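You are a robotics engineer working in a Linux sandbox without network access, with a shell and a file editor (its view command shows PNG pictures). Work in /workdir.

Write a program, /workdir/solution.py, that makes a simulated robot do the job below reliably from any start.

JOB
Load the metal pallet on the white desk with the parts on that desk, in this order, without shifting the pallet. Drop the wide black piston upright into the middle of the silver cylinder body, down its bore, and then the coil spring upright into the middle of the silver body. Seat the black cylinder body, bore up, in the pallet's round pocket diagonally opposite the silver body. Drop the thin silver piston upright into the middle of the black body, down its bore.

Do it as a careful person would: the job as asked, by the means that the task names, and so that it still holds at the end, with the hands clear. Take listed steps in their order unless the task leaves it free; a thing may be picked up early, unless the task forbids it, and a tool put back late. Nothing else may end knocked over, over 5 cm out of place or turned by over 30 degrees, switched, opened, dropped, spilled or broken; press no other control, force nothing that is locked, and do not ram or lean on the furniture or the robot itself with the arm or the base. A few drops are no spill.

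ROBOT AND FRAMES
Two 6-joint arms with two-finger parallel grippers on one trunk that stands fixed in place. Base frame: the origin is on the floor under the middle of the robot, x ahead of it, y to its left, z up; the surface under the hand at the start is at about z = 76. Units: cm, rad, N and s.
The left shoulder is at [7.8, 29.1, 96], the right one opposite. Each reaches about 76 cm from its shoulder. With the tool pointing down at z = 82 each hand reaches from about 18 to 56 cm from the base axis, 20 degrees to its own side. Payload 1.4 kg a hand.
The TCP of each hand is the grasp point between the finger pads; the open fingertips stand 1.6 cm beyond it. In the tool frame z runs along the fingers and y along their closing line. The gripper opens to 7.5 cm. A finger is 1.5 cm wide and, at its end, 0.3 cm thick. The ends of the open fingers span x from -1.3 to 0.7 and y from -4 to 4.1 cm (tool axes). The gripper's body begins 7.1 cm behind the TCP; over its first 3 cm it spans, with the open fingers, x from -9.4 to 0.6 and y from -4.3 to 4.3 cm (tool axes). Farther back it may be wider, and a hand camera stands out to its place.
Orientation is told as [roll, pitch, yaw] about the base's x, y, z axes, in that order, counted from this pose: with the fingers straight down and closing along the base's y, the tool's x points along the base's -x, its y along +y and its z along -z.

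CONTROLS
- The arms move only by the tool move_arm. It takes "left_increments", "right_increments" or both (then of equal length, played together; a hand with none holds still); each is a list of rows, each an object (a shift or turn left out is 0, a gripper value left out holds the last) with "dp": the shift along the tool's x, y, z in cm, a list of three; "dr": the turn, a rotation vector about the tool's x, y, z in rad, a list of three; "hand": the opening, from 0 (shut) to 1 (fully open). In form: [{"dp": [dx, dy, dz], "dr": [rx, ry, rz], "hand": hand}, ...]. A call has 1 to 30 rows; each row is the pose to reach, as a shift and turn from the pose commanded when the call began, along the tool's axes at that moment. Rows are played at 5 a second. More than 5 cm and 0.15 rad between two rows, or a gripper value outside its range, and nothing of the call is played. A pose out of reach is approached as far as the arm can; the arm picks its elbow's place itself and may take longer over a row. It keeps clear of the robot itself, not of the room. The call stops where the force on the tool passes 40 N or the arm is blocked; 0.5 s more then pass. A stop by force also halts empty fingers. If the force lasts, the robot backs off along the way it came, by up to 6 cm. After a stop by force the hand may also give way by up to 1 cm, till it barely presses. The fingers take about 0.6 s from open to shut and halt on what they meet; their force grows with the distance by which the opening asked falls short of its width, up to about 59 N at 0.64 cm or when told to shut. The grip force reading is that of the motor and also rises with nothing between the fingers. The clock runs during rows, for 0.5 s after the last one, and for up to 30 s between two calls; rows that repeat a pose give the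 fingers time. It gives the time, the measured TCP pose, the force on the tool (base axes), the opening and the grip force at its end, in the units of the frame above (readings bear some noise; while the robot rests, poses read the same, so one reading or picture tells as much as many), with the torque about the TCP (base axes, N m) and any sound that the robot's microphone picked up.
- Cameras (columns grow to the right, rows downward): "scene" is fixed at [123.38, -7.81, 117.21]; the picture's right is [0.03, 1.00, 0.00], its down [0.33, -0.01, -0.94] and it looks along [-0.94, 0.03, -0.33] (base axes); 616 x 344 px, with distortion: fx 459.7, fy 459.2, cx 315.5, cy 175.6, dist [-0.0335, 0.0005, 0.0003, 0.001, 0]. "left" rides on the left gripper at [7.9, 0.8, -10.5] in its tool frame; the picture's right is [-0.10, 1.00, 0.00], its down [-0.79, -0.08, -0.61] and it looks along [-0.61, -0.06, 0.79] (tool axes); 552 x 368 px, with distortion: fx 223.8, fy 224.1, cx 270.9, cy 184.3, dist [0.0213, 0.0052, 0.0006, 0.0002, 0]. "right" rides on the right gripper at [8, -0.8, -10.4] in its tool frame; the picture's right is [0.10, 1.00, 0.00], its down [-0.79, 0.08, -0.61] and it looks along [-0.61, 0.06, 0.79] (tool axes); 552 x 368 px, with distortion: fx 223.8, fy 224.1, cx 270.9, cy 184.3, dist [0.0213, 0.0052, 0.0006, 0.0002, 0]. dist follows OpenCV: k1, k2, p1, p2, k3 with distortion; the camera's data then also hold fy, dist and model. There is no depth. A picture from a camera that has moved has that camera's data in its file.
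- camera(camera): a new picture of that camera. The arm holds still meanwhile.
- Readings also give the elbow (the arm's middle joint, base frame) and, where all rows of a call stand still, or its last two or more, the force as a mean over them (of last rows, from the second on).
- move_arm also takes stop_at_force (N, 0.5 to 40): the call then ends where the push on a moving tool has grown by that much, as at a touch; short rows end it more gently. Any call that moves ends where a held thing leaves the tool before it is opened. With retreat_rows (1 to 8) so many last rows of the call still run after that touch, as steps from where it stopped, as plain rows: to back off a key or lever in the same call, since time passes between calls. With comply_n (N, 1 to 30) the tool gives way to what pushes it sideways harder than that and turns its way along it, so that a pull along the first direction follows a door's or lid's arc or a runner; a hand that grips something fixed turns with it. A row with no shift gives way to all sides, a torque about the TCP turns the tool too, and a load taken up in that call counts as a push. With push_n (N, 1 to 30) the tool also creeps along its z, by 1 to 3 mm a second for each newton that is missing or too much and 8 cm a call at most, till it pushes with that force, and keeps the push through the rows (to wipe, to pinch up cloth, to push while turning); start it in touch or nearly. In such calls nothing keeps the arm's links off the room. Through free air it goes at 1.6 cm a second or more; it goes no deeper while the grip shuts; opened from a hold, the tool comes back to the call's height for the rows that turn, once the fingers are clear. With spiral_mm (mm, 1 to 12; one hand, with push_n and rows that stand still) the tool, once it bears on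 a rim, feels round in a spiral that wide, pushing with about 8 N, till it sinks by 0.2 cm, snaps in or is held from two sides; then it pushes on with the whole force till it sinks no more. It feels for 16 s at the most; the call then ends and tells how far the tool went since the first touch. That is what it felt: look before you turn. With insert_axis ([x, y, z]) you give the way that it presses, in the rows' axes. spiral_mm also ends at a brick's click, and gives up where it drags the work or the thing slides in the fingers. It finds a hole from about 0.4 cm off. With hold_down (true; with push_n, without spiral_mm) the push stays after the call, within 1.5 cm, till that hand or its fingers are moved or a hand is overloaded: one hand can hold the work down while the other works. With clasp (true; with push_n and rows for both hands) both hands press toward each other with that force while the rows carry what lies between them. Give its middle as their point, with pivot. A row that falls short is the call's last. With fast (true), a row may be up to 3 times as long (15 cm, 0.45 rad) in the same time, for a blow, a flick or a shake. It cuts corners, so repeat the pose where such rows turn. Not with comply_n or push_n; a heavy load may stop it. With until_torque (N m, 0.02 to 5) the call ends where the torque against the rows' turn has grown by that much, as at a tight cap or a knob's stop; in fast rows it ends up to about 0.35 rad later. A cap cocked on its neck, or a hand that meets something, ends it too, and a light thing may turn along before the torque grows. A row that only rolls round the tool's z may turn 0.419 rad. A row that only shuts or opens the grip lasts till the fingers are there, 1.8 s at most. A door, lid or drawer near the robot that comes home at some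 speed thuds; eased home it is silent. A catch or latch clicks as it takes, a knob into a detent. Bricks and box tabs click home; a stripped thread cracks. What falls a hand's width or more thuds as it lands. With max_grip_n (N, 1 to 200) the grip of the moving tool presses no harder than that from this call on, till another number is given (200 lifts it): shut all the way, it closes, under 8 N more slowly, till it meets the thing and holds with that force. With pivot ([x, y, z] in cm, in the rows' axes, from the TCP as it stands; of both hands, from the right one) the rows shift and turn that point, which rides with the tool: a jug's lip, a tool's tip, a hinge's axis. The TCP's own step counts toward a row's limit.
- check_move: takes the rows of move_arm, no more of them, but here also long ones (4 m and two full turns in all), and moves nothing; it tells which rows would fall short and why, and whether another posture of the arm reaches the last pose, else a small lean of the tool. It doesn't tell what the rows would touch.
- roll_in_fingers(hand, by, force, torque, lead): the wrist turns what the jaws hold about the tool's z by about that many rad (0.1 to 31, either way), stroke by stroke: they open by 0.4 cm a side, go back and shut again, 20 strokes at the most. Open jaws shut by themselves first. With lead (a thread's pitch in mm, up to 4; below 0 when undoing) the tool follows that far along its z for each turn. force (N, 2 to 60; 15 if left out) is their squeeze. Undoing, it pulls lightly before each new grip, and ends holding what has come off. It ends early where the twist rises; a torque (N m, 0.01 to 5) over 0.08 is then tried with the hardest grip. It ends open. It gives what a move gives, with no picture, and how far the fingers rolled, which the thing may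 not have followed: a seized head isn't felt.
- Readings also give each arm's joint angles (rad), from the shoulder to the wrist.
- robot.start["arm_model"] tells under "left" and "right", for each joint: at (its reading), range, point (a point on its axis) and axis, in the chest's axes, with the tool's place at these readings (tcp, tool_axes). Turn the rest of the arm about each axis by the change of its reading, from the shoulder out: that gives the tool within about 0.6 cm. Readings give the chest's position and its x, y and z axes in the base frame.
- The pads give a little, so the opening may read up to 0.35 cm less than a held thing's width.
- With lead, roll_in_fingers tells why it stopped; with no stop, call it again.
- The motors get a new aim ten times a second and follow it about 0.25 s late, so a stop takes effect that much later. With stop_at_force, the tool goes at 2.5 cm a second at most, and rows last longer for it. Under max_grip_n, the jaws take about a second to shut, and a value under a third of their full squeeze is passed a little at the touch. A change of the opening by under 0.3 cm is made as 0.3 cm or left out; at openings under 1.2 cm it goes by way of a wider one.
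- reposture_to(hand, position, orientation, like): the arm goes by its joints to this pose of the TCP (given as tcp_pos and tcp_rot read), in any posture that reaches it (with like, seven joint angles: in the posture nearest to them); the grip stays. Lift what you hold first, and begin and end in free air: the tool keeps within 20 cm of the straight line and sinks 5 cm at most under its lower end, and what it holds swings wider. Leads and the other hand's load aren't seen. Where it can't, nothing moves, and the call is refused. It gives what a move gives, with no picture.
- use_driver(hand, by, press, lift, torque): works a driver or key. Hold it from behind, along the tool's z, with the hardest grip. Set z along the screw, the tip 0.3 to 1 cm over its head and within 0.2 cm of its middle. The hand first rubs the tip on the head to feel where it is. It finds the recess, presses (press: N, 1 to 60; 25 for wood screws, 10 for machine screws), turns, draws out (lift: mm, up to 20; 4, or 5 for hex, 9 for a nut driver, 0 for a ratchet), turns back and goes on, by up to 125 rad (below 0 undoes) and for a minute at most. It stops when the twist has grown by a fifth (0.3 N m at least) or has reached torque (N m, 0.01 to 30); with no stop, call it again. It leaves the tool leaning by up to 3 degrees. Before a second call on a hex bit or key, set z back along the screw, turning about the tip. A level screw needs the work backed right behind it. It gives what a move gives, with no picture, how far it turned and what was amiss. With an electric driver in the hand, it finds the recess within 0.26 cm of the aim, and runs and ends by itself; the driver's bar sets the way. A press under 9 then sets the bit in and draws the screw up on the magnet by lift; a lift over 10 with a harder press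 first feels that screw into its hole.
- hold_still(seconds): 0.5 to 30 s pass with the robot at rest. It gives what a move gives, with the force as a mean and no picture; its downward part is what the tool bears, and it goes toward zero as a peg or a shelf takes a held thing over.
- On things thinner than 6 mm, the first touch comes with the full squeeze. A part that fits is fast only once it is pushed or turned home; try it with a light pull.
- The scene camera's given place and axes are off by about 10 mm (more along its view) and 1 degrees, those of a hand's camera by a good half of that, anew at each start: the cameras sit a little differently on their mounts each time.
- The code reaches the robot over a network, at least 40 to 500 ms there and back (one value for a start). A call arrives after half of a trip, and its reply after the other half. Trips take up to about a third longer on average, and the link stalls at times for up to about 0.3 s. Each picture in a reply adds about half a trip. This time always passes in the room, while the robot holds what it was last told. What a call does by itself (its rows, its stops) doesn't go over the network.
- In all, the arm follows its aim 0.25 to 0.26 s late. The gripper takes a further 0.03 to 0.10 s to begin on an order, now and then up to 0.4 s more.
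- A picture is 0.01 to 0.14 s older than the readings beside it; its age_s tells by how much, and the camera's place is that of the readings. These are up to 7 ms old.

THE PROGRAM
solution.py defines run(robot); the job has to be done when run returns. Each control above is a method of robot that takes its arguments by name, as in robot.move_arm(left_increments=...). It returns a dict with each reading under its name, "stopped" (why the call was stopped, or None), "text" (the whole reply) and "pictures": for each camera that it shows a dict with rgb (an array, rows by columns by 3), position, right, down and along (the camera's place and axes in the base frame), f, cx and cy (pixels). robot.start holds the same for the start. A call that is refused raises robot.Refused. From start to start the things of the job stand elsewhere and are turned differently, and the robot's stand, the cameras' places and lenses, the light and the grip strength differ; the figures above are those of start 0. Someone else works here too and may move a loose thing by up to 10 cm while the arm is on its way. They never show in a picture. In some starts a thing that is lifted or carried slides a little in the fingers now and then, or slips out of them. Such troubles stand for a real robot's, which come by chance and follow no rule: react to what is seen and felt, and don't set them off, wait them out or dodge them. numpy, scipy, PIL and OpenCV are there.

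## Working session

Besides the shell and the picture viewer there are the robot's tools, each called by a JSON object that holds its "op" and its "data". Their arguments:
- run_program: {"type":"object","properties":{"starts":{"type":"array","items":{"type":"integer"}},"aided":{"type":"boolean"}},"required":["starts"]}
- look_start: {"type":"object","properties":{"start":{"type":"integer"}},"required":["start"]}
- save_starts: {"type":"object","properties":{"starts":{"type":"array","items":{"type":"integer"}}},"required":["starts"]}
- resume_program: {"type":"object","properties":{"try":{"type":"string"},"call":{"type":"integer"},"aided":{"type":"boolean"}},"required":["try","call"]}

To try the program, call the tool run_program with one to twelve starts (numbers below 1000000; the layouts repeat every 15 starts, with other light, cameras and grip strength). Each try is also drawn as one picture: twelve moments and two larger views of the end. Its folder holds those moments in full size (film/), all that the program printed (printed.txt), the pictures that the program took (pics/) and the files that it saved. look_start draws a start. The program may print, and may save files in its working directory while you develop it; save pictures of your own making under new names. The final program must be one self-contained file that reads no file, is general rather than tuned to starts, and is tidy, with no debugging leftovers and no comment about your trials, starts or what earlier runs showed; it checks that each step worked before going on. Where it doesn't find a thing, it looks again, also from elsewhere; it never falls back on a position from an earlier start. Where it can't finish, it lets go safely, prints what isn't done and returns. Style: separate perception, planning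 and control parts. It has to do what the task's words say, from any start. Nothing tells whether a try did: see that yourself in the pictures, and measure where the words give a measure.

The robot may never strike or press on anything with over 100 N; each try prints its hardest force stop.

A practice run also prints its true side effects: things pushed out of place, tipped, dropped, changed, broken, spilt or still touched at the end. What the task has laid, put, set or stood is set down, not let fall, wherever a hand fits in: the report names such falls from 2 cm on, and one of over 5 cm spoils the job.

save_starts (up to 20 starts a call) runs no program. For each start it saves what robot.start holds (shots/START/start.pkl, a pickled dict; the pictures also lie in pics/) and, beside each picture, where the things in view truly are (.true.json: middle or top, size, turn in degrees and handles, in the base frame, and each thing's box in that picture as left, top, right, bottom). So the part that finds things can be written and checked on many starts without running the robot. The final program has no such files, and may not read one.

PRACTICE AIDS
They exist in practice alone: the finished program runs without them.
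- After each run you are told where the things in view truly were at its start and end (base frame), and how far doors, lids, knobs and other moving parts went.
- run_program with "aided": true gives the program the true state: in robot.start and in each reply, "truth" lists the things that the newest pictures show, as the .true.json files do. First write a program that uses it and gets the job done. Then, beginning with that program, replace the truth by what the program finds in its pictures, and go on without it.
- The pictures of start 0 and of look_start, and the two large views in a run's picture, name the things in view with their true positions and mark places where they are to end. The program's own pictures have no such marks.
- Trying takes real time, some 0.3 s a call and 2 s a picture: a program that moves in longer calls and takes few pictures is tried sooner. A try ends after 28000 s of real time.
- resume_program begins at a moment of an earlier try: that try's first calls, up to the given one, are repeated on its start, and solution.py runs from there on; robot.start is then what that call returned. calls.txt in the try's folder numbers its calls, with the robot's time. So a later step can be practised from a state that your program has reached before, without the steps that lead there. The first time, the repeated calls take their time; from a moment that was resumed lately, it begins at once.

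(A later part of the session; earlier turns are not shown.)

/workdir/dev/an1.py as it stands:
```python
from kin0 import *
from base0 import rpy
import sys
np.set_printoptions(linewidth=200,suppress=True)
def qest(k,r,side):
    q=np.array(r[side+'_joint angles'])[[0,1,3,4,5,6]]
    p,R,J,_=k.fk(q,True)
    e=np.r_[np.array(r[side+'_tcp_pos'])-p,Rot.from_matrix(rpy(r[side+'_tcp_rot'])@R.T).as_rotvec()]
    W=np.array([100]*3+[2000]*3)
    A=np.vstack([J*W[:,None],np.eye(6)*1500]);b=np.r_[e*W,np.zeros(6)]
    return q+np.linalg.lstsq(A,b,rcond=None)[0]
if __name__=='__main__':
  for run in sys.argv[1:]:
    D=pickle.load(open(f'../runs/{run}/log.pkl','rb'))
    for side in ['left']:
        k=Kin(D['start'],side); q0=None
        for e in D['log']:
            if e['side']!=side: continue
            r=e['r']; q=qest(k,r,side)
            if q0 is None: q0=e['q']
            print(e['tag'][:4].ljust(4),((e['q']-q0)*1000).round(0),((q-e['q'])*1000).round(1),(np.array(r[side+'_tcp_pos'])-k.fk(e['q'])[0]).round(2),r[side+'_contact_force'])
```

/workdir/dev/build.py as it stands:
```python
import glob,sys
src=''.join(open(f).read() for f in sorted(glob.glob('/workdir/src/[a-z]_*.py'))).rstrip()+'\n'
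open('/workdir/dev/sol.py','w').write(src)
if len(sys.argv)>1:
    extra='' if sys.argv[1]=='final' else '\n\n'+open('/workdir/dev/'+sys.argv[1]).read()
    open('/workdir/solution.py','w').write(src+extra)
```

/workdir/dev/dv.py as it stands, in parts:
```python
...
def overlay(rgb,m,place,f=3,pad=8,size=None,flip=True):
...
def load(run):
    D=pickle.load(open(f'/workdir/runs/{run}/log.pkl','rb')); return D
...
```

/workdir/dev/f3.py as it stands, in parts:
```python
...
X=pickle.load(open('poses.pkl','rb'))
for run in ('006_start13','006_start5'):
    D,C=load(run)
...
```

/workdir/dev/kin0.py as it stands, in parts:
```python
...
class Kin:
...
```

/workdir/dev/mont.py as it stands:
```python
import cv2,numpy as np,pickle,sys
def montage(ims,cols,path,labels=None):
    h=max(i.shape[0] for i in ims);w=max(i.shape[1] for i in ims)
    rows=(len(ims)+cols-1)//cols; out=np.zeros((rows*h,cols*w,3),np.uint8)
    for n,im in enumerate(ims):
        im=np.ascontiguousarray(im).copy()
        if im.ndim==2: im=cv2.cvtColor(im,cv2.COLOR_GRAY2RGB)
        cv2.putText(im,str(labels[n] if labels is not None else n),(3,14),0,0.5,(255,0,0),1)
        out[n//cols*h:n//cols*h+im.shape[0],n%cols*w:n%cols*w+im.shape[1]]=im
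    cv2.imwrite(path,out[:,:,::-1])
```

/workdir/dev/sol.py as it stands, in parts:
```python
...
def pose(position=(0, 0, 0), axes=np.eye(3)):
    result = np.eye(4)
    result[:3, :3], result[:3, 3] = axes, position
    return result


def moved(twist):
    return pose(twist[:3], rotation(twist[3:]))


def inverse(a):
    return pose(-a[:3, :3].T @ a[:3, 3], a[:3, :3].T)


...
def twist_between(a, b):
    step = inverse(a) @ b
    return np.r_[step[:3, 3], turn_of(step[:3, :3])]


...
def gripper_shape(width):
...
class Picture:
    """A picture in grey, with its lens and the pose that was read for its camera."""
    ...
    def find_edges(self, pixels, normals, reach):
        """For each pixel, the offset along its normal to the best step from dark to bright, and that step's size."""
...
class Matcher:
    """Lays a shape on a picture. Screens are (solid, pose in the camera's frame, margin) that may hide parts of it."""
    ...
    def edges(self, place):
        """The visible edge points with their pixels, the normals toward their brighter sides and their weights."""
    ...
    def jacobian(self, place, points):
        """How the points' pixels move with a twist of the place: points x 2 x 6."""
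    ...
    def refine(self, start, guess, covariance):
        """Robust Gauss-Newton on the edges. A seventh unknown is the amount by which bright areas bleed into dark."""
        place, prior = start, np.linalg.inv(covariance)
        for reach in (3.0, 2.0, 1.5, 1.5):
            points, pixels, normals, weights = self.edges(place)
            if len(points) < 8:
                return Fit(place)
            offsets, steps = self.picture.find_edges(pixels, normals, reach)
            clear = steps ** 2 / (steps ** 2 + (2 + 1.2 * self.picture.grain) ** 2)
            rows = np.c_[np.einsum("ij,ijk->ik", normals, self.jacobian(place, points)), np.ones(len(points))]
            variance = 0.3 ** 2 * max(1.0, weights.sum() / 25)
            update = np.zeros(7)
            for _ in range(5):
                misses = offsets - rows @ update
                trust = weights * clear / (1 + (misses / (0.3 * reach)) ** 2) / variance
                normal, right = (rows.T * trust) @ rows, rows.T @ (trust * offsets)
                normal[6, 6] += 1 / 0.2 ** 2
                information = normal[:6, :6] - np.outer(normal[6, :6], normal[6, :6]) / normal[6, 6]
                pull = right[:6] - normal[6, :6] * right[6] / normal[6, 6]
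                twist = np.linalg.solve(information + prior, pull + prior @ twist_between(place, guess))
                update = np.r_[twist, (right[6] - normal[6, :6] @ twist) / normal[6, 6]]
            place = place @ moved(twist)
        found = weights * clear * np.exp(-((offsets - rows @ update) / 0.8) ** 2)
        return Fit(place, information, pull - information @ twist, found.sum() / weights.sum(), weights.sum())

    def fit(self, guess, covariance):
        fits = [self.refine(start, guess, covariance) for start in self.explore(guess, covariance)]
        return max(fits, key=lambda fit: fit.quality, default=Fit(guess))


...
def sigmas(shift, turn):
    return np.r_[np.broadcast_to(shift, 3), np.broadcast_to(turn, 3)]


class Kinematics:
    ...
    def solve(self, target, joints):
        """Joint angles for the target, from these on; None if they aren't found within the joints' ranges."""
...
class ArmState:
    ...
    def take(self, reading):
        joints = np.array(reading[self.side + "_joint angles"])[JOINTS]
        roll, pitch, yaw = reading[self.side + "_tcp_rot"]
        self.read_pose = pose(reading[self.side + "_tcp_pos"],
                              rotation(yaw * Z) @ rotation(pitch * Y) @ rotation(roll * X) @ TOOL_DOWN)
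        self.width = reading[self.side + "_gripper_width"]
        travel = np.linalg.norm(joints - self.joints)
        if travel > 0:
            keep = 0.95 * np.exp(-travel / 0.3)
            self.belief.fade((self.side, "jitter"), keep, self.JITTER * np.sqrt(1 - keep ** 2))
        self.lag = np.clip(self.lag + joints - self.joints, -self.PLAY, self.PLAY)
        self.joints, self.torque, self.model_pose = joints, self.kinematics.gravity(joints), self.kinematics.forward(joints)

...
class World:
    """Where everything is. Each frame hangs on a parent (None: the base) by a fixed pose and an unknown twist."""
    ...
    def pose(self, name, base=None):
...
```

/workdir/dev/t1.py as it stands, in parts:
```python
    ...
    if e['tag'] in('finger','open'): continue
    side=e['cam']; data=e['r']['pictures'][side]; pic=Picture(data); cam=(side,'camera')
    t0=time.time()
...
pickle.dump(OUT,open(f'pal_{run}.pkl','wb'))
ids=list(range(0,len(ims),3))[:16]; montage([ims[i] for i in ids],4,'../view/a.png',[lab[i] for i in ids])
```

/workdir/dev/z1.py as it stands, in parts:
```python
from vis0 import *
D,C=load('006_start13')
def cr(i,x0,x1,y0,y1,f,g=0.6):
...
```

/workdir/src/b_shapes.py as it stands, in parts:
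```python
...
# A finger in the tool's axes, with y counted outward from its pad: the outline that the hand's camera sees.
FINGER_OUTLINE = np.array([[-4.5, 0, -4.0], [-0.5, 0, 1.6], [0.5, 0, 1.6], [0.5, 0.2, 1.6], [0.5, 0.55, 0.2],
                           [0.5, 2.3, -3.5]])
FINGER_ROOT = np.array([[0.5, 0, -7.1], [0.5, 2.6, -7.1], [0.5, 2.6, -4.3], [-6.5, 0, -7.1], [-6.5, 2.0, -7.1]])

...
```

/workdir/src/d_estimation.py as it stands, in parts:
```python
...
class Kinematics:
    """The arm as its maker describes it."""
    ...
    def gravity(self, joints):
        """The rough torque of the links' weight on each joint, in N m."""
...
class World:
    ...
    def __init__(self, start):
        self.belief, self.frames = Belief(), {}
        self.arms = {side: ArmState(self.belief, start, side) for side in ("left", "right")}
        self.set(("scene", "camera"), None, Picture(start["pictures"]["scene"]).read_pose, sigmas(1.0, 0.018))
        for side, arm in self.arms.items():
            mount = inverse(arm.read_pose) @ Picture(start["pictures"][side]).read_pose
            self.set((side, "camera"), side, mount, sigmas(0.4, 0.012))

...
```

```bash
cd /workdir/dev; python t1.py 006_start5 | tail -4; cat > t2.py <<'E'
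from dv import *
import sol
from scipy.optimize import least_squares
G=[]  # groups: nominal pose, list of (pic,rgb,width)
for run in('006_start13','006_start5'):
    D=load(run); W=World(D['start'])
    for side in('left','right'):
        L=[(Picture(e['r']['pictures'][side]),e['r']['pictures'][side]['rgb'],e['state'][side+'_gripper_width']) for e in D['log'] if e['kind']=='cam' and e['cam']==side and e['tag'] in('open','pallet')]
        print([l[2] for l in L[:5]]); G.append([W.pose(side,(side,'camera')),L[:4]+L[4::3],side])
for i in range(15):
    st=pickle.load(open(f'../shots/{i}/start.pkl','rb')); W=World(st)
    for side in('left','right'): G.append([W.pose(side,(side,'camera')),[(Picture(st['pictures'][side]),st['pictures'][side]['rgb'],st[side+'_gripper_width'])],side])
sg=sigmas(.35,.01)
def cov(g):  # camera-side error in the tool's frame
    J=np.array([twist_between(g,moved(d*1e-5)@g)/1e-5 for d in np.eye(6)]).T; return J@np.diag(sg**2)@J.T
def outline(p): return np.array([[p[0],0,-4.],[p[1],0,1.6],[p[2],0,1.6],[p[2],p[3],1.6],[p[2],p[4],p[5]],[p[2],p[6],-3.5]])
p=np.array([-4.5,-.5,.5,.2,.55,.2,2.3]); p0=p.copy()
poses=[]
for g,L,side in G:
    pic,rgb,w=L[-1]; f=Matcher(pic,gripper_shape(w)).fit(g,cov(g)); poses.append(f.pose)
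for it in range(6):
    sol.FINGER_OUTLINE=outline(p); H=np.diag(1/np.array([1,.3,.15,.2,.3,.5,1])**2); b=H@(p0-p); qs=[]
    for k,(g,L,side) in enumerate(G):
        for inner in range(2):
          A=np.zeros((13,13));r=np.zeros(13); Pi=np.linalg.inv(cov(g)); A[:6,:6]+=Pi; r[:6]+=Pi@twist_between(poses[k],g)
          for pic,rgb,w in L:
            sh=gripper_shape(w); m=Matcher(pic,sh); P,uv,n,wt=m.edges(poses[k]); off,st=pic.find_edges(uv,n,3 if it<3 else 1.5)
            # locate each point on its segment
            O=outline(p); sgn=np.sign(P[:,1]+1e-9*n[:,0]); Q=P*np.c_[np.ones(len(P)),sgn,np.ones(len(P))]-w/2*Y
            ts=np.array([np.clip((Q-a)@(c-a)/((c-a)@(c-a)),0,1) for a,c in zip(O,O[1:])]); ds=np.array([np.linalg.norm(a+t[:,None]*(c-a)-Q,axis=1) for a,c,t in zip(O,O[1:],ts)])
            s=ds.argmin(0); t=ts[s,np.arange(len(s))][:,None]; J=np.einsum('ij,ijk->ik',n,m.jacobian(poses[k],P))
            Jd=[]
            for d in np.eye(7):
                dO=outline(p+d)-O; dP=(dO[s]*(1-t)+dO[s+1]*t)*np.c_[np.ones(len(P)),sgn,np.ones(len(P))]; Jd.append((J[:,:3]*dP).sum(1))
            JJ=np.c_[J,np.array(Jd).T]; tr=wt*(st>8)/(1+(off/(1. if it<3 else .4))**2)/.5**2*(w>0.5 or (s>2))
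            A+=(JJ.T*tr)@JJ; r+=JJ.T@(tr*off); qs.append(np.mean((abs(off)<.5)&(st>5)))
          x=np.linalg.solve(A[:6,:6],r[:6]); poses[k]=poses[k]@moved(x)
        K=np.linalg.solve(A[:6,:6],A[:6,6:]); H+=A[6:,6:]-A[6:,:6]@K; b+=r[6:]-K.T@r[:6]
    p=p+np.linalg.solve(H,b); print(p,np.mean(qs))
E=np.array([twist_between(inverse(g),inverse(q)) for (g,L,s),q in zip(G,poses)]); print(E[:4]*sigmas(10,1000)); print(E.mean(0),E.std(0))
sol.FINGER_OUTLINE=outline(p)
montage([overlay(G[k][1][j][1],Matcher(G[k][1][j][0],gripper_shape(G[k][1][j][2])),poses[k],size=(800,400)) for k,j in((0,-1),(1,-1),(1,1),(2,2),(6,0),(9,0))],2,'../view/a.png')
E
python t2.py
```

```text
left narrow grain 0.6 q 0.78 sup 106 [ 0.4  0.  -1.2 -1.2 -1.7 -0.2] nis 5.5 t 0.03
left narrow grain 0.6 q 0.75 sup 115 [ 0.1 -0.5 -1.1 -1.  -1.2  0.6] nis 5.0 t 0.04
left [array([ 20.,  -7.,  -8., -31.,  42.,   7.]), array([ 0.,  1.,  2.,  1., 15., 12.]), array([-13., -19.,  15.,  -0.,  -1.,  -0.]), array([-289.,   45.,  332.,   -6.,   -1.,    2.])]
right [array([-6., -3., -8., -5., -0., 40.]), array([ 0.,  1.,  1.,  7., 13., 12.]), array([ 8., -8., -5., -1., -0.,  1.]), array([-129.,  -67., -154.,   -2.,    1.,   10.])]
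[0.0, 1.89, 3.69, 7.5, 7.5]
[0.0, 1.89, 3.69, 7.5, 7.5]
[0.0, 1.9, 3.7, 7.49, 7.49]
[0.0, 1.9, 3.79, 7.49, 7.49]
[-4.765 -0.56   0.608  0.182  0.724 -0.662  1.846] 0.44309388850569176
[-4.895 -0.46   0.77   0.232  0.736 -1.115  1.672] 0.3937562247213776
[-4.901 -0.439  0.788  0.246  0.713 -1.116  1.672] 0.5461090650112786
[-4.908 -0.497  0.709  0.255  0.729 -1.087  1.726] 0.7346929380955423
[-4.921 -0.513  0.68   0.261  0.738 -1.074  1.748] 0.5459332791185539
[-4.927 -0.519  0.667  0.264  0.742 -1.068  1.758] 0.7392635011349626
[[ 8.325  0.203  6.243 -7.993 -1.912 12.477]
 [-3.335  1.552 -2.357  5.035  0.914 -7.971]
 [-2.883 -1.013  5.964  2.607 -2.33  -4.514]
 [-2.74  -2.381 -0.108 -1.649  9.179  5.101]]
[ 0.034 -0.003  0.035  0.001  0.002 -0.   ] [0.429 0.295 0.451 0.006 0.005 0.006]
```

View /workdir/view/a.png

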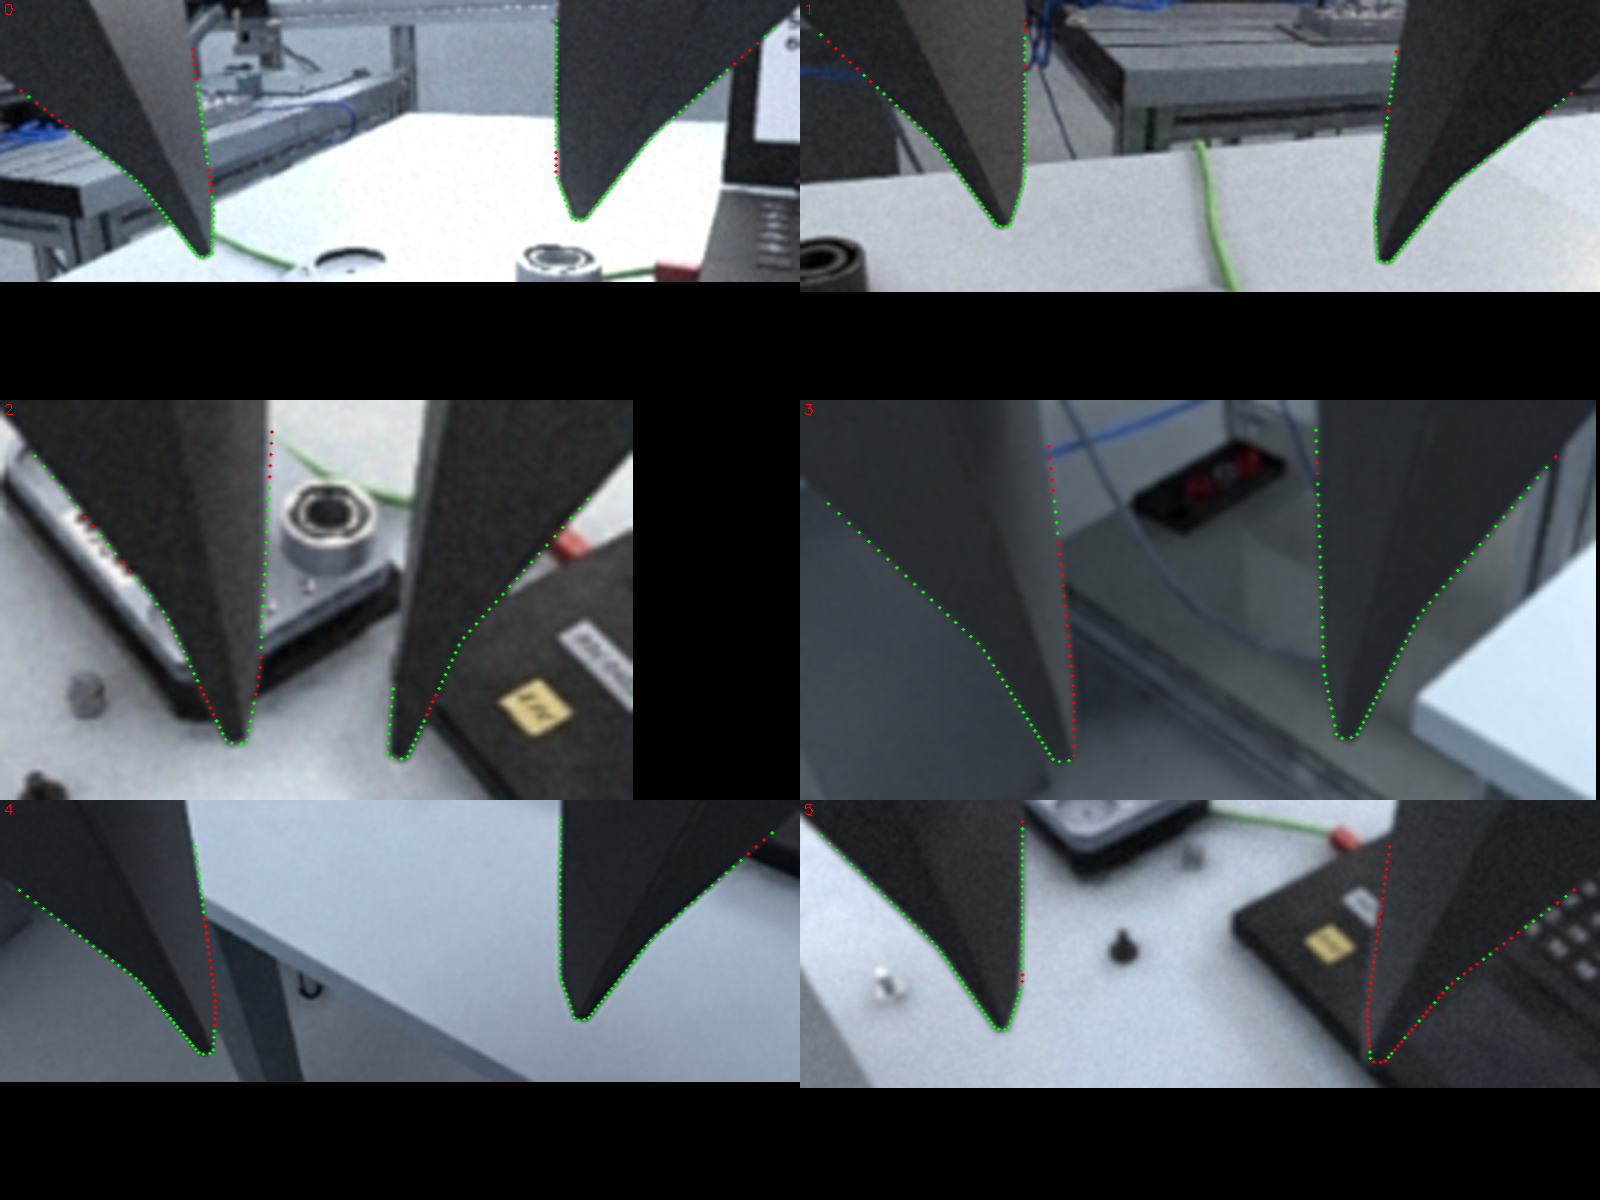

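```bash
cd /workdir/src; python - <<'E'
import re
s=open('b_shapes.py').read()
s=s.replace('''np.array([[-4.5, 0, -4.0], [-0.5, 0, 1.6], [0.5, 0, 1.6], [0.5, 0.2, 1.6], [0.5, 0.55, 0.2],
                           [0.5, 2.3, -3.5]])''','''np.array([[-4.92, 0, -4.0], [-0.52, 0, 1.6], [0.67, 0, 1.6], [0.67, 0.26, 1.6], [0.67, 0.74, -1.07],
                           [0.67, 1.76, -3.5]])''')
s=s.replace("[[0.5, 0, -7.1], [0.5, 2.6, -7.1], [0.5, 2.6, -4.3], [-6.5, 0, -7.1], [-6.5, 2.0, -7.1]]","[[0.67, 0, -7.1], [0.67, 2.6, -7.1], [0.67, 2.2, -4.5], [-7.2, 0, -7.1], [-7.2, 2.0, -7.1]]")
open('b_shapes.py','w').write(s)
s=open('d_estimation.py').read()
s=s.replace("sigmas(0.4, 0.012)","sigmas(0.45, 0.008)")
open('d_estimation.py','w').write(s)
E
cd ../dev; python build.py; cat > t3.py <<'E'
from dv import *
from kin0 import Kin
from an1 import qest
for run in ('006_start13','006_start5','005_start0'):
  D=load(run)
  for side in('left','right'):
    k=Kin(D['start'],side); prev=qest(k,D['start'],side); R=[]; kk=Kinematics(D['start'],side)
    for e in D['log']:
        if e['kind']!='move' or e['side']!=side: continue
        q=qest(k,e['r'],side)
        if 'q' in e: R.append((e['q']-q,q-prev,kk.gravity(q)))
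        prev=q
    if len(R)<5: continue
    R=np.array(R); print(run,side,len(R))
    for j in range(6):
        m=np.abs(R[:,1,j])>0.015
        if m.sum()<6: continue
        s=np.sign(R[m,1,j]); t=R[m,2,j]; y=R[m,0,j]*1000
        o=[]
        for A in (np.c_[s*0+1,s],np.c_[s*0+1,s,t,s*abs(t)]):
            x=np.linalg.lstsq(A,y,rcond=1e-3)[0]; o+=[x.round(1),round((y-A@x).std(),1)]
        print('  j',j+1,m.sum(),*o,'tau',t.min().round(1),t.max().round(1))
E
python t3.py; cat ../runs/007_start0/calls.txt | head -5; python an1.py 007_start0 | sed -n '42,112p'
```

```text
006_start13 left 40
  j 1 18 [-0.7  2.2] 2.6 [-0.7  2.2  0.   0. ] 2.6 tau 0.0 0.0
  j 2 32 [ 0.8 13.2] 4.5 [-2.6  0.2  0.2  1.3] 4.3 tau 6.4 12.1
  j 3 35 [-4.   5.9] 7.3 [29.9 23.4 -6.7 -3.5] 7.0 tau 4.5 5.5
  j 4 35 [2.8 4.8] 4.9 [1.2 2.  3.8 5.7] 4.7 tau 0.0 0.8
  j 5 16 [1.7 3.7] 1.7 [ 1.7  3.9 -2.2 -3.9] 1.7 tau -0.1 0.2
  j 6 19 [-1.1  5.9] 2.4 [-1.1  5.9 -0.   0. ] 2.4 tau -0.0 0.0
006_start13 right 47
  j 1 18 [-0.5  2.8] 1.9 [-0.5  2.8  0.   0. ] 1.9 tau 0.0 0.0
  j 2 41 [ 0.2 11.5] 4.6 [ 8.7  0.3 -1.1  1.3] 4.0 tau 5.5 11.2
  j 3 43 [-0.6  8.2] 7.7 [ 26.3 -31.2  -5.5   8.2] 7.6 tau 4.1 5.2
  j 4 42 [-0.7  6.5] 6.6 [-1.6  5.3  3.2  3.9] 6.5 tau -0.0 0.8
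  j 5 18 [-0.7  6.2] 3.0 [ -0.8   4.6 -11.3   9.3] 2.5 tau -0.2 0.3
  j 6 17 [-0.3  5.6] 2.9 [-0.3  5.6 -0.   0. ] 2.9 tau -0.0 0.0
006_start5 left 33
  j 1 19 [-1.1  2.9] 1.7 [-1.1  2.9  0.   0. ] 1.7 tau 0.0 0.0
  j 2 25 [-1.5 14.3] 5.5 [ 8.2 12.  -0.9  0.3] 5.2 tau 6.4 12.1
  j 3 26 [-1.4 10. ] 10.6 [ 76.7 -71.6 -15.2  15.9] 9.4 tau 4.6 5.5
  j 4 28 [1.  5.6] 7.2 [-4.3  2.  10.4  7.9] 6.7 tau 0.0 0.8
  j 5 17 [-0.4  5.7] 1.9 [-0.1  5.4 -6.7 -0.9] 1.9 tau -0.1 0.2
  j 6 19 [-1.2  6. ] 2.1 [-1.2  6.  -0.   0. ] 2.1 tau -0.0 0.0
006_start5 right 41
  j 1 16 [-0.2  3.3] 1.5 [-0.2  3.3  0.   0. ] 1.5 tau 0.0 0.0
  j 2 33 [ 1.3 12. ] 4.5 [ 3.6  2.5 -0.3  1.1] 4.2 tau 5.8 11.2
  j 3 37 [-4.   6.8] 6.9 [ -0.4 -17.7  -0.7   5. ] 6.8 tau 4.0 5.2
  j 4 37 [1.6 4.8] 5.3 [1.5 3.6 0.8 3. ] 5.2 tau -0.0 0.8
  j 5 18 [-0.6  6.7] 2.4 [-0.7  4.4  4.1 28.2] 1.7 tau -0.2 0.3
  j 6 17 [0.2 4.9] 2.5 [ 0.2  4.9 -0.   0. ] 2.5 tau -0.0 0.0
005_start0 left 204
1 2.8 s move_arm
2 4.0 s move_arm
3 5.3 s move_arm
4 6.5 s move_arm
5 7.7 s move_arm
ab   [0. 0. 0. 0. 0. 0.] [  0.4  -4.8  24.9 -10.3   3.2   4. ] [-0.3   0.14 -0.5 ] [7.5, -3.8, 0.4]
ab   [  0.  12. -22.  10.   0.   0.] [  0.1 -15.2  34.8 -18.1   3.8   4.9] [-0.26  0.15 -0.19] [-5.1, 1.7, -1.2]
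ab   [0. 0. 0. 0. 0. 0.] [ 0.2 -3.5 16.9 -8.8  3.7  5. ] [-0.15  0.09 -0.3 ] [4.7, -2.3, 1.0]
ab   [  0.  12. -22.  10.   0.   0.] [  0.5 -15.3  37.6 -19.    3.2   4. ] [-0.32  0.15 -0.27] [-4.7, 1.6, -1.2]
ab   [0. 0. 0. 0. 0. 0.] [ 0.1 -3.8 16.4 -9.6  3.6  5. ] [-0.12  0.08 -0.26] [3.8, -0.9, 1.2]
ab   [  0.  12. -22.  10.   0.   0.] [  0.6 -15.1  37.4 -19.1   3.3   4.1] [-0.31  0.14 -0.27] [-4.7, 1.6, -1.0]
ab   [0. 0. 0. 0. 0. 0.] [ 0.2 -3.6 15.4 -8.7  3.7  5. ] [-0.13  0.08 -0.25] [1.2, -1.4, 0.6]
ab   [  0.  12. -22.  10.   0.   0.] [  0.6 -15.3  37.4 -19.    3.3   4.1] [-0.31  0.14 -0.26] [-4.4, 1.1, -2.0]
ab   [0. 0. 0. 0. 0. 0.] [-0.1 -4.5 20.  -9.2  2.8  4.9] [-0.2   0.11 -0.36] [6.0, -1.7, 0.5]
ab   [  0.  12. -22.  10.   0.   0.] [ -0.5 -15.7  35.4 -15.3   2.7   4.7] [-0.32  0.19 -0.2 ] [-3.8, 1.6, -0.7]
ab   [0. 0. 0. 0. 0. 0.] [-0.6 -4.8 15.3 -7.3  2.7  4.5] [-0.13  0.12 -0.2 ] [4.8, -2.4, 0.8]
ab   [  0.  12. -22.  10.   0.   0.] [ -0.3 -16.2  37.  -17.3   2.2   3.6] [-0.32  0.18 -0.21] [-3.4, 0.8, -1.8]
ab   [0. 0. 0. 0. 0. 0.] [-0.5 -4.9 15.2 -7.2  2.7  4.6] [-0.13  0.11 -0.19] [3.0, -1.7, -0.5]
ab   [  0.  12. -22.  10.   0.   0.] [ -0.1 -16.3  36.9 -17.3   2.3   3.8] [-0.32  0.17 -0.2 ] [-3.4, 0.9, -1.5]
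ab   [0. 0. 0. 0. 0. 0.] [-0.5 -4.9 15.2 -7.2  2.2  3.5] [-0.13  0.11 -0.19] [3.7, -2.4, 0.6]
ab   [  0.  12. -22.  10.   0.   0.] [ -0.4 -16.   34.1 -17.    2.2   3.6] [-0.26  0.16 -0.12] [-4.5, 0.9, -0.6]
ab10 [0. 0. 0. 0. 0. 0.] [-0.2 -4.3 15.2 -7.6  2.2  3.7] [-0.13  0.09 -0.22] [3.7, -1.9, 0.6]
ab10 [  0.  12. -22.  10.   0.   0.] [ -0.  -16.2  37.4 -17.8   2.2   3.8] [-0.32  0.16 -0.23] [-4.3, 1.3, -1.5]
ab10 [0. 0. 0. 0. 0. 0.] [-0.3 -4.8 19.8 -8.3  2.2  3.7] [-0.22  0.13 -0.34] [5.1, -2.3, 0.3]
ab10 [  0.  12. -22.  10.   0.   0.] [  0.1 -16.7  37.4 -17.4   2.2   3.2] [-0.33  0.15 -0.2 ] [-2.2, 1.4, -0.9]
ab10 [0. 0. 0. 0. 0. 0.] [-0.1 -4.4 14.1 -6.5  2.1  3.1] [-0.14  0.08 -0.18] [2.4, -0.8, 0.4]
ab10 [  0.  12. -22.  10.   0.   0.] [  0.1 -16.2  36.1 -16.8   2.1   3.2] [-0.32  0.15 -0.19] [-3.5, 1.1, -1.4]
ab10 [0. 0. 0. 0. 0. 0.] [-0.3 -4.7 13.9 -6.4  2.1  3. ] [-0.13  0.09 -0.16] [1.6, -2.2, 0.0]
ab10 [  0.  12. -22.  10.   0.   0.] [  0.2 -16.7  35.6 -16.    2.2   3.3] [-0.32  0.14 -0.15] [-3.7, 2.0, -0.6]
ab10 [0. 0. 0. 0. 0. 0.] [  0.   -5.2  22.8 -10.5   2.1   3.1] [-0.25  0.12 -0.4 ] [5.6, -1.8, 0.0]
ab10 [  0.  12. -22.  10.   0.   0.] [ -0.6 -16.8  41.2 -19.5   2.    2.8] [-0.35  0.21 -0.31] [-4.3, 1.8, -2.3]
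ab10 [0. 0. 0. 0. 0. 0.] [-0.7 -5.2 12.8 -7.5  2.   2.8] [-0.06  0.09 -0.08] [4.2, -1.2, 0.3]
ab10 [  0.  12. -22.  10.   0.   0.] [ -0.3 -17.1  31.8 -15.9   2.1   3. ] [-0.21  0.13  0.01] [-5.3, 3.1, -0.6]
z    [  0.  -2. -75.  77.  -0.  -0.] [ -0.5  -4.4  34.5 -21.9   2.    2.8] [-0.21  0.14 -0.75] [-0.2, 0.1, -1.6]
z    [0. 0. 0. 0. 0. 0.] [-0.4 -5.8 20.4 -3.1  2.1  2.9] [-0.33  0.18 -0.35] [5.7, -1.8, 1.5]
z    [  0.  -2. -75.  77.  -0.  -0.] [ -0.5  -4.7  38.2 -21.8   2.    2.8] [-0.28  0.17 -0.86] [-1.8, 0.8, -2.5]
z    [0. 0. 0. 0. 0. 0.] [-0.3 -5.7 17.6 -3.6  2.1  3. ] [-0.27  0.15 -0.26] [3.0, -2.1, 0.1]
z    [  0.  -2. -75.  77.  -0.  -0.] [ -0.5  -5.2  38.6 -21.3   2.    2.8] [-0.31  0.18 -0.85] [-1.6, 0.0, -2.3]
z    [0. 0. 0. 0. 0. 0.] [-0.6 -6.7 17.6 -3.8  2.   2.8] [-0.24  0.16 -0.2 ] [4.5, -1.7, 2.0]
z    [  0.  -2. -75.  77.  -0.  -0.] [ -0.3  -5.3  40.3 -21.3   2.1   2.9] [-0.34  0.18 -0.9 ] [-1.6, 1.1, -1.3]
z    [0. 0. 0. 0. 0. 0.] [-0.7 -6.8 22.8 -5.7  2.   2.7] [-0.32  0.2  -0.36] [4.7, -2.3, 1.3]
z    [  0.  -2. -75.  77.  -0.  -0.] [ -0.   -6.2  41.2 -25.    1.8   2.6] [-0.29  0.14 -0.85] [-1.7, -0.1, -1.0]
z    [0. 0. 0. 0. 0. 0.] [ 0.2 -6.6 22.8 -5.4  2.3  3.2] [-0.34  0.15 -0.37] [5.3, -1.7, 0.9]
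z    [  0.  -2. -75.  77.  -0.  -0.] [ -1.1  -6.6  38.8 -21.7   1.9   2.5] [-0.28  0.21 -0.78] [-2.8, 0.0, -1.9]
z    [0. 0. 0. 0. 0. 0.] [-0.3 -7.3 17.4 -3.9  2.1  2.9] [-0.24  0.14 -0.16] [4.2, -1.8, 1.0]
z20  [  0.  -2. -75.  77.  -0.  -0.] [ -0.7  -6.6  36.8 -21.7   1.7   2.2] [-0.25  0.17 -0.71] [-3.4, 1.4, -3.0]
z20  [0. 0. 0. 0. 0. 0.] [-0.5 -7.7 16.9 -1.7  2.   2.8] [-0.26  0.16 -0.14] [2.1, -0.8, 0.0]
z20  [  0.  -2. -75.  77.  -0.  -0.] [ -0.4  -6.7  31.6 -20.2   1.5   1.8] [-0.17  0.12 -0.53] [-2.8, 0.9, -2.1]
z20  [0. 0. 0. 0. 0. 0.] [-0.4 -8.2 14.1  0.7  1.8  2.3] [-0.25  0.15 -0.04] [3.9, -1.0, 0.6]
z20  [  0.  -2. -75.  77.  -0.  -0.] [ -0.3  -7.6  40.1 -22.3   1.7   1.7] [-0.3   0.16 -0.76] [-2.9, 1.3, -1.1]
z20  [0. 0. 0. 0. 0. 0.] [-0.5 -8.7 21.1 -5.3  1.8  2.3] [-0.28  0.17 -0.2 ] [3.6, -2.1, 0.7]
z20  [  0.  -2. -75.  77.  -0.  -0.] [ -1.4  -8.2  40.4 -23.8   0.4   0.6] [-0.26  0.2  -0.72] [-1.5, 0.4, -2.2]
z20  [0. 0. 0. 0. 0. 0.] [-0.1 -9.8 17.4 -1.4  1.4  1.3] [-0.27  0.13 -0.04] [7.0, -1.8, 1.5]
z20  [  0.  -2. -75.  77.  -0.  -0.] [ -1.   -7.9  38.7 -21.9   0.8   1.4] [-0.28  0.18 -0.7 ] [-8.4, 3.3, -2.6]
z20  [0. 0. 0. 0. 0. 0.] [ -1.  -10.1  17.6  -2.    1.5   1.3] [-0.25  0.19 -0.03] [1.2, -1.4, 0.6]
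z20  [  0.  -2. -75.  77.  -0.  -0.] [ -1.1  -9.4  38.  -22.1   0.7   1.3] [-0.23  0.17 -0.59] [-3.0, 1.6, -2.5]
z20  [0. 0. 0. 0. 0. 0.] [ -0.7 -10.5  14.   -1.6   0.5   1. ] [-0.2   0.13  0.11] [3.0, -2.0, 1.3]
zf   [  0.  -2. -75.  77.  -0.  -0.] [ -1.1  -9.4  35.2 -20.3   0.4   0.7] [-0.23  0.17 -0.51] [-3.2, 1.8, -1.8]
zf   [0. 0. 0. 0. 0. 0.] [ -0.9 -10.6  19.   -3.8   0.5   0.8] [-0.24  0.16 -0.03] [3.2, -1.9, 1.1]
zf   [  0.  -2. -75.  77.  -0.  -0.] [ -1.1  -9.9  36.5 -20.6   0.7   1.3] [-0.24  0.17 -0.52] [-4.5, 0.6, -2.7]
zf   [0. 0. 0. 0. 0. 0.] [ -0.9 -11.   22.   -7.3   0.5   0.8] [-0.24  0.16 -0.08] [3.7, -2.8, 1.5]
zf   [  0.  -2. -75.  77.  -0.  -0.] [ -1.2  -9.2  36.8 -22.    0.7   1.2] [-0.22  0.17 -0.56] [-9.9, 3.7, -3.8]
zf   [0. 0. 0. 0. 0. 0.] [ -0.5 -10.3  22.4  -6.9   0.8   1.7] [-0.27  0.14 -0.14] [2.3, -0.5, 0.0]
zf   [  0.  -2. -75.  77.  -0.  -0.] [ -1.2 -10.1  39.4 -22.9   0.7   1.2] [-0.24  0.18 -0.59] [-2.8, 1.3, -1.0]
zf   [0. 0. 0. 0. 0. 0.] [ -1.2 -11.4  19.6  -5.7   0.7   1.3] [-0.2   0.16  0.01] [4.6, -2.1, 1.7]
zf   [  0.  -2. -75.  77.  -0.  -0.] [ -0.7 -10.4  40.8 -24.3   0.8   1.5] [-0.26  0.15 -0.6 ] [-2.9, 1.1, -1.5]
zf   [0. 0. 0. 0. 0. 0.] [ -0.7 -11.7  16.7  -2.5   0.5   1. ] [-0.2   0.13  0.1 ] [3.3, -1.1, 0.4]
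zf   [  0.  -2. -75.  77.  -0.  -0.] [ -0.7 -10.3  31.7 -18.2   0.5   1. ] [-0.2   0.13 -0.35] [-3.0, 1.8, -1.7]
zf   [0. 0. 0. 0. 0. 0.] [ -1.  -11.8  18.7  -4.4   0.5   0.8] [-0.2   0.15  0.05] [2.7, -2.3, 2.1]
```

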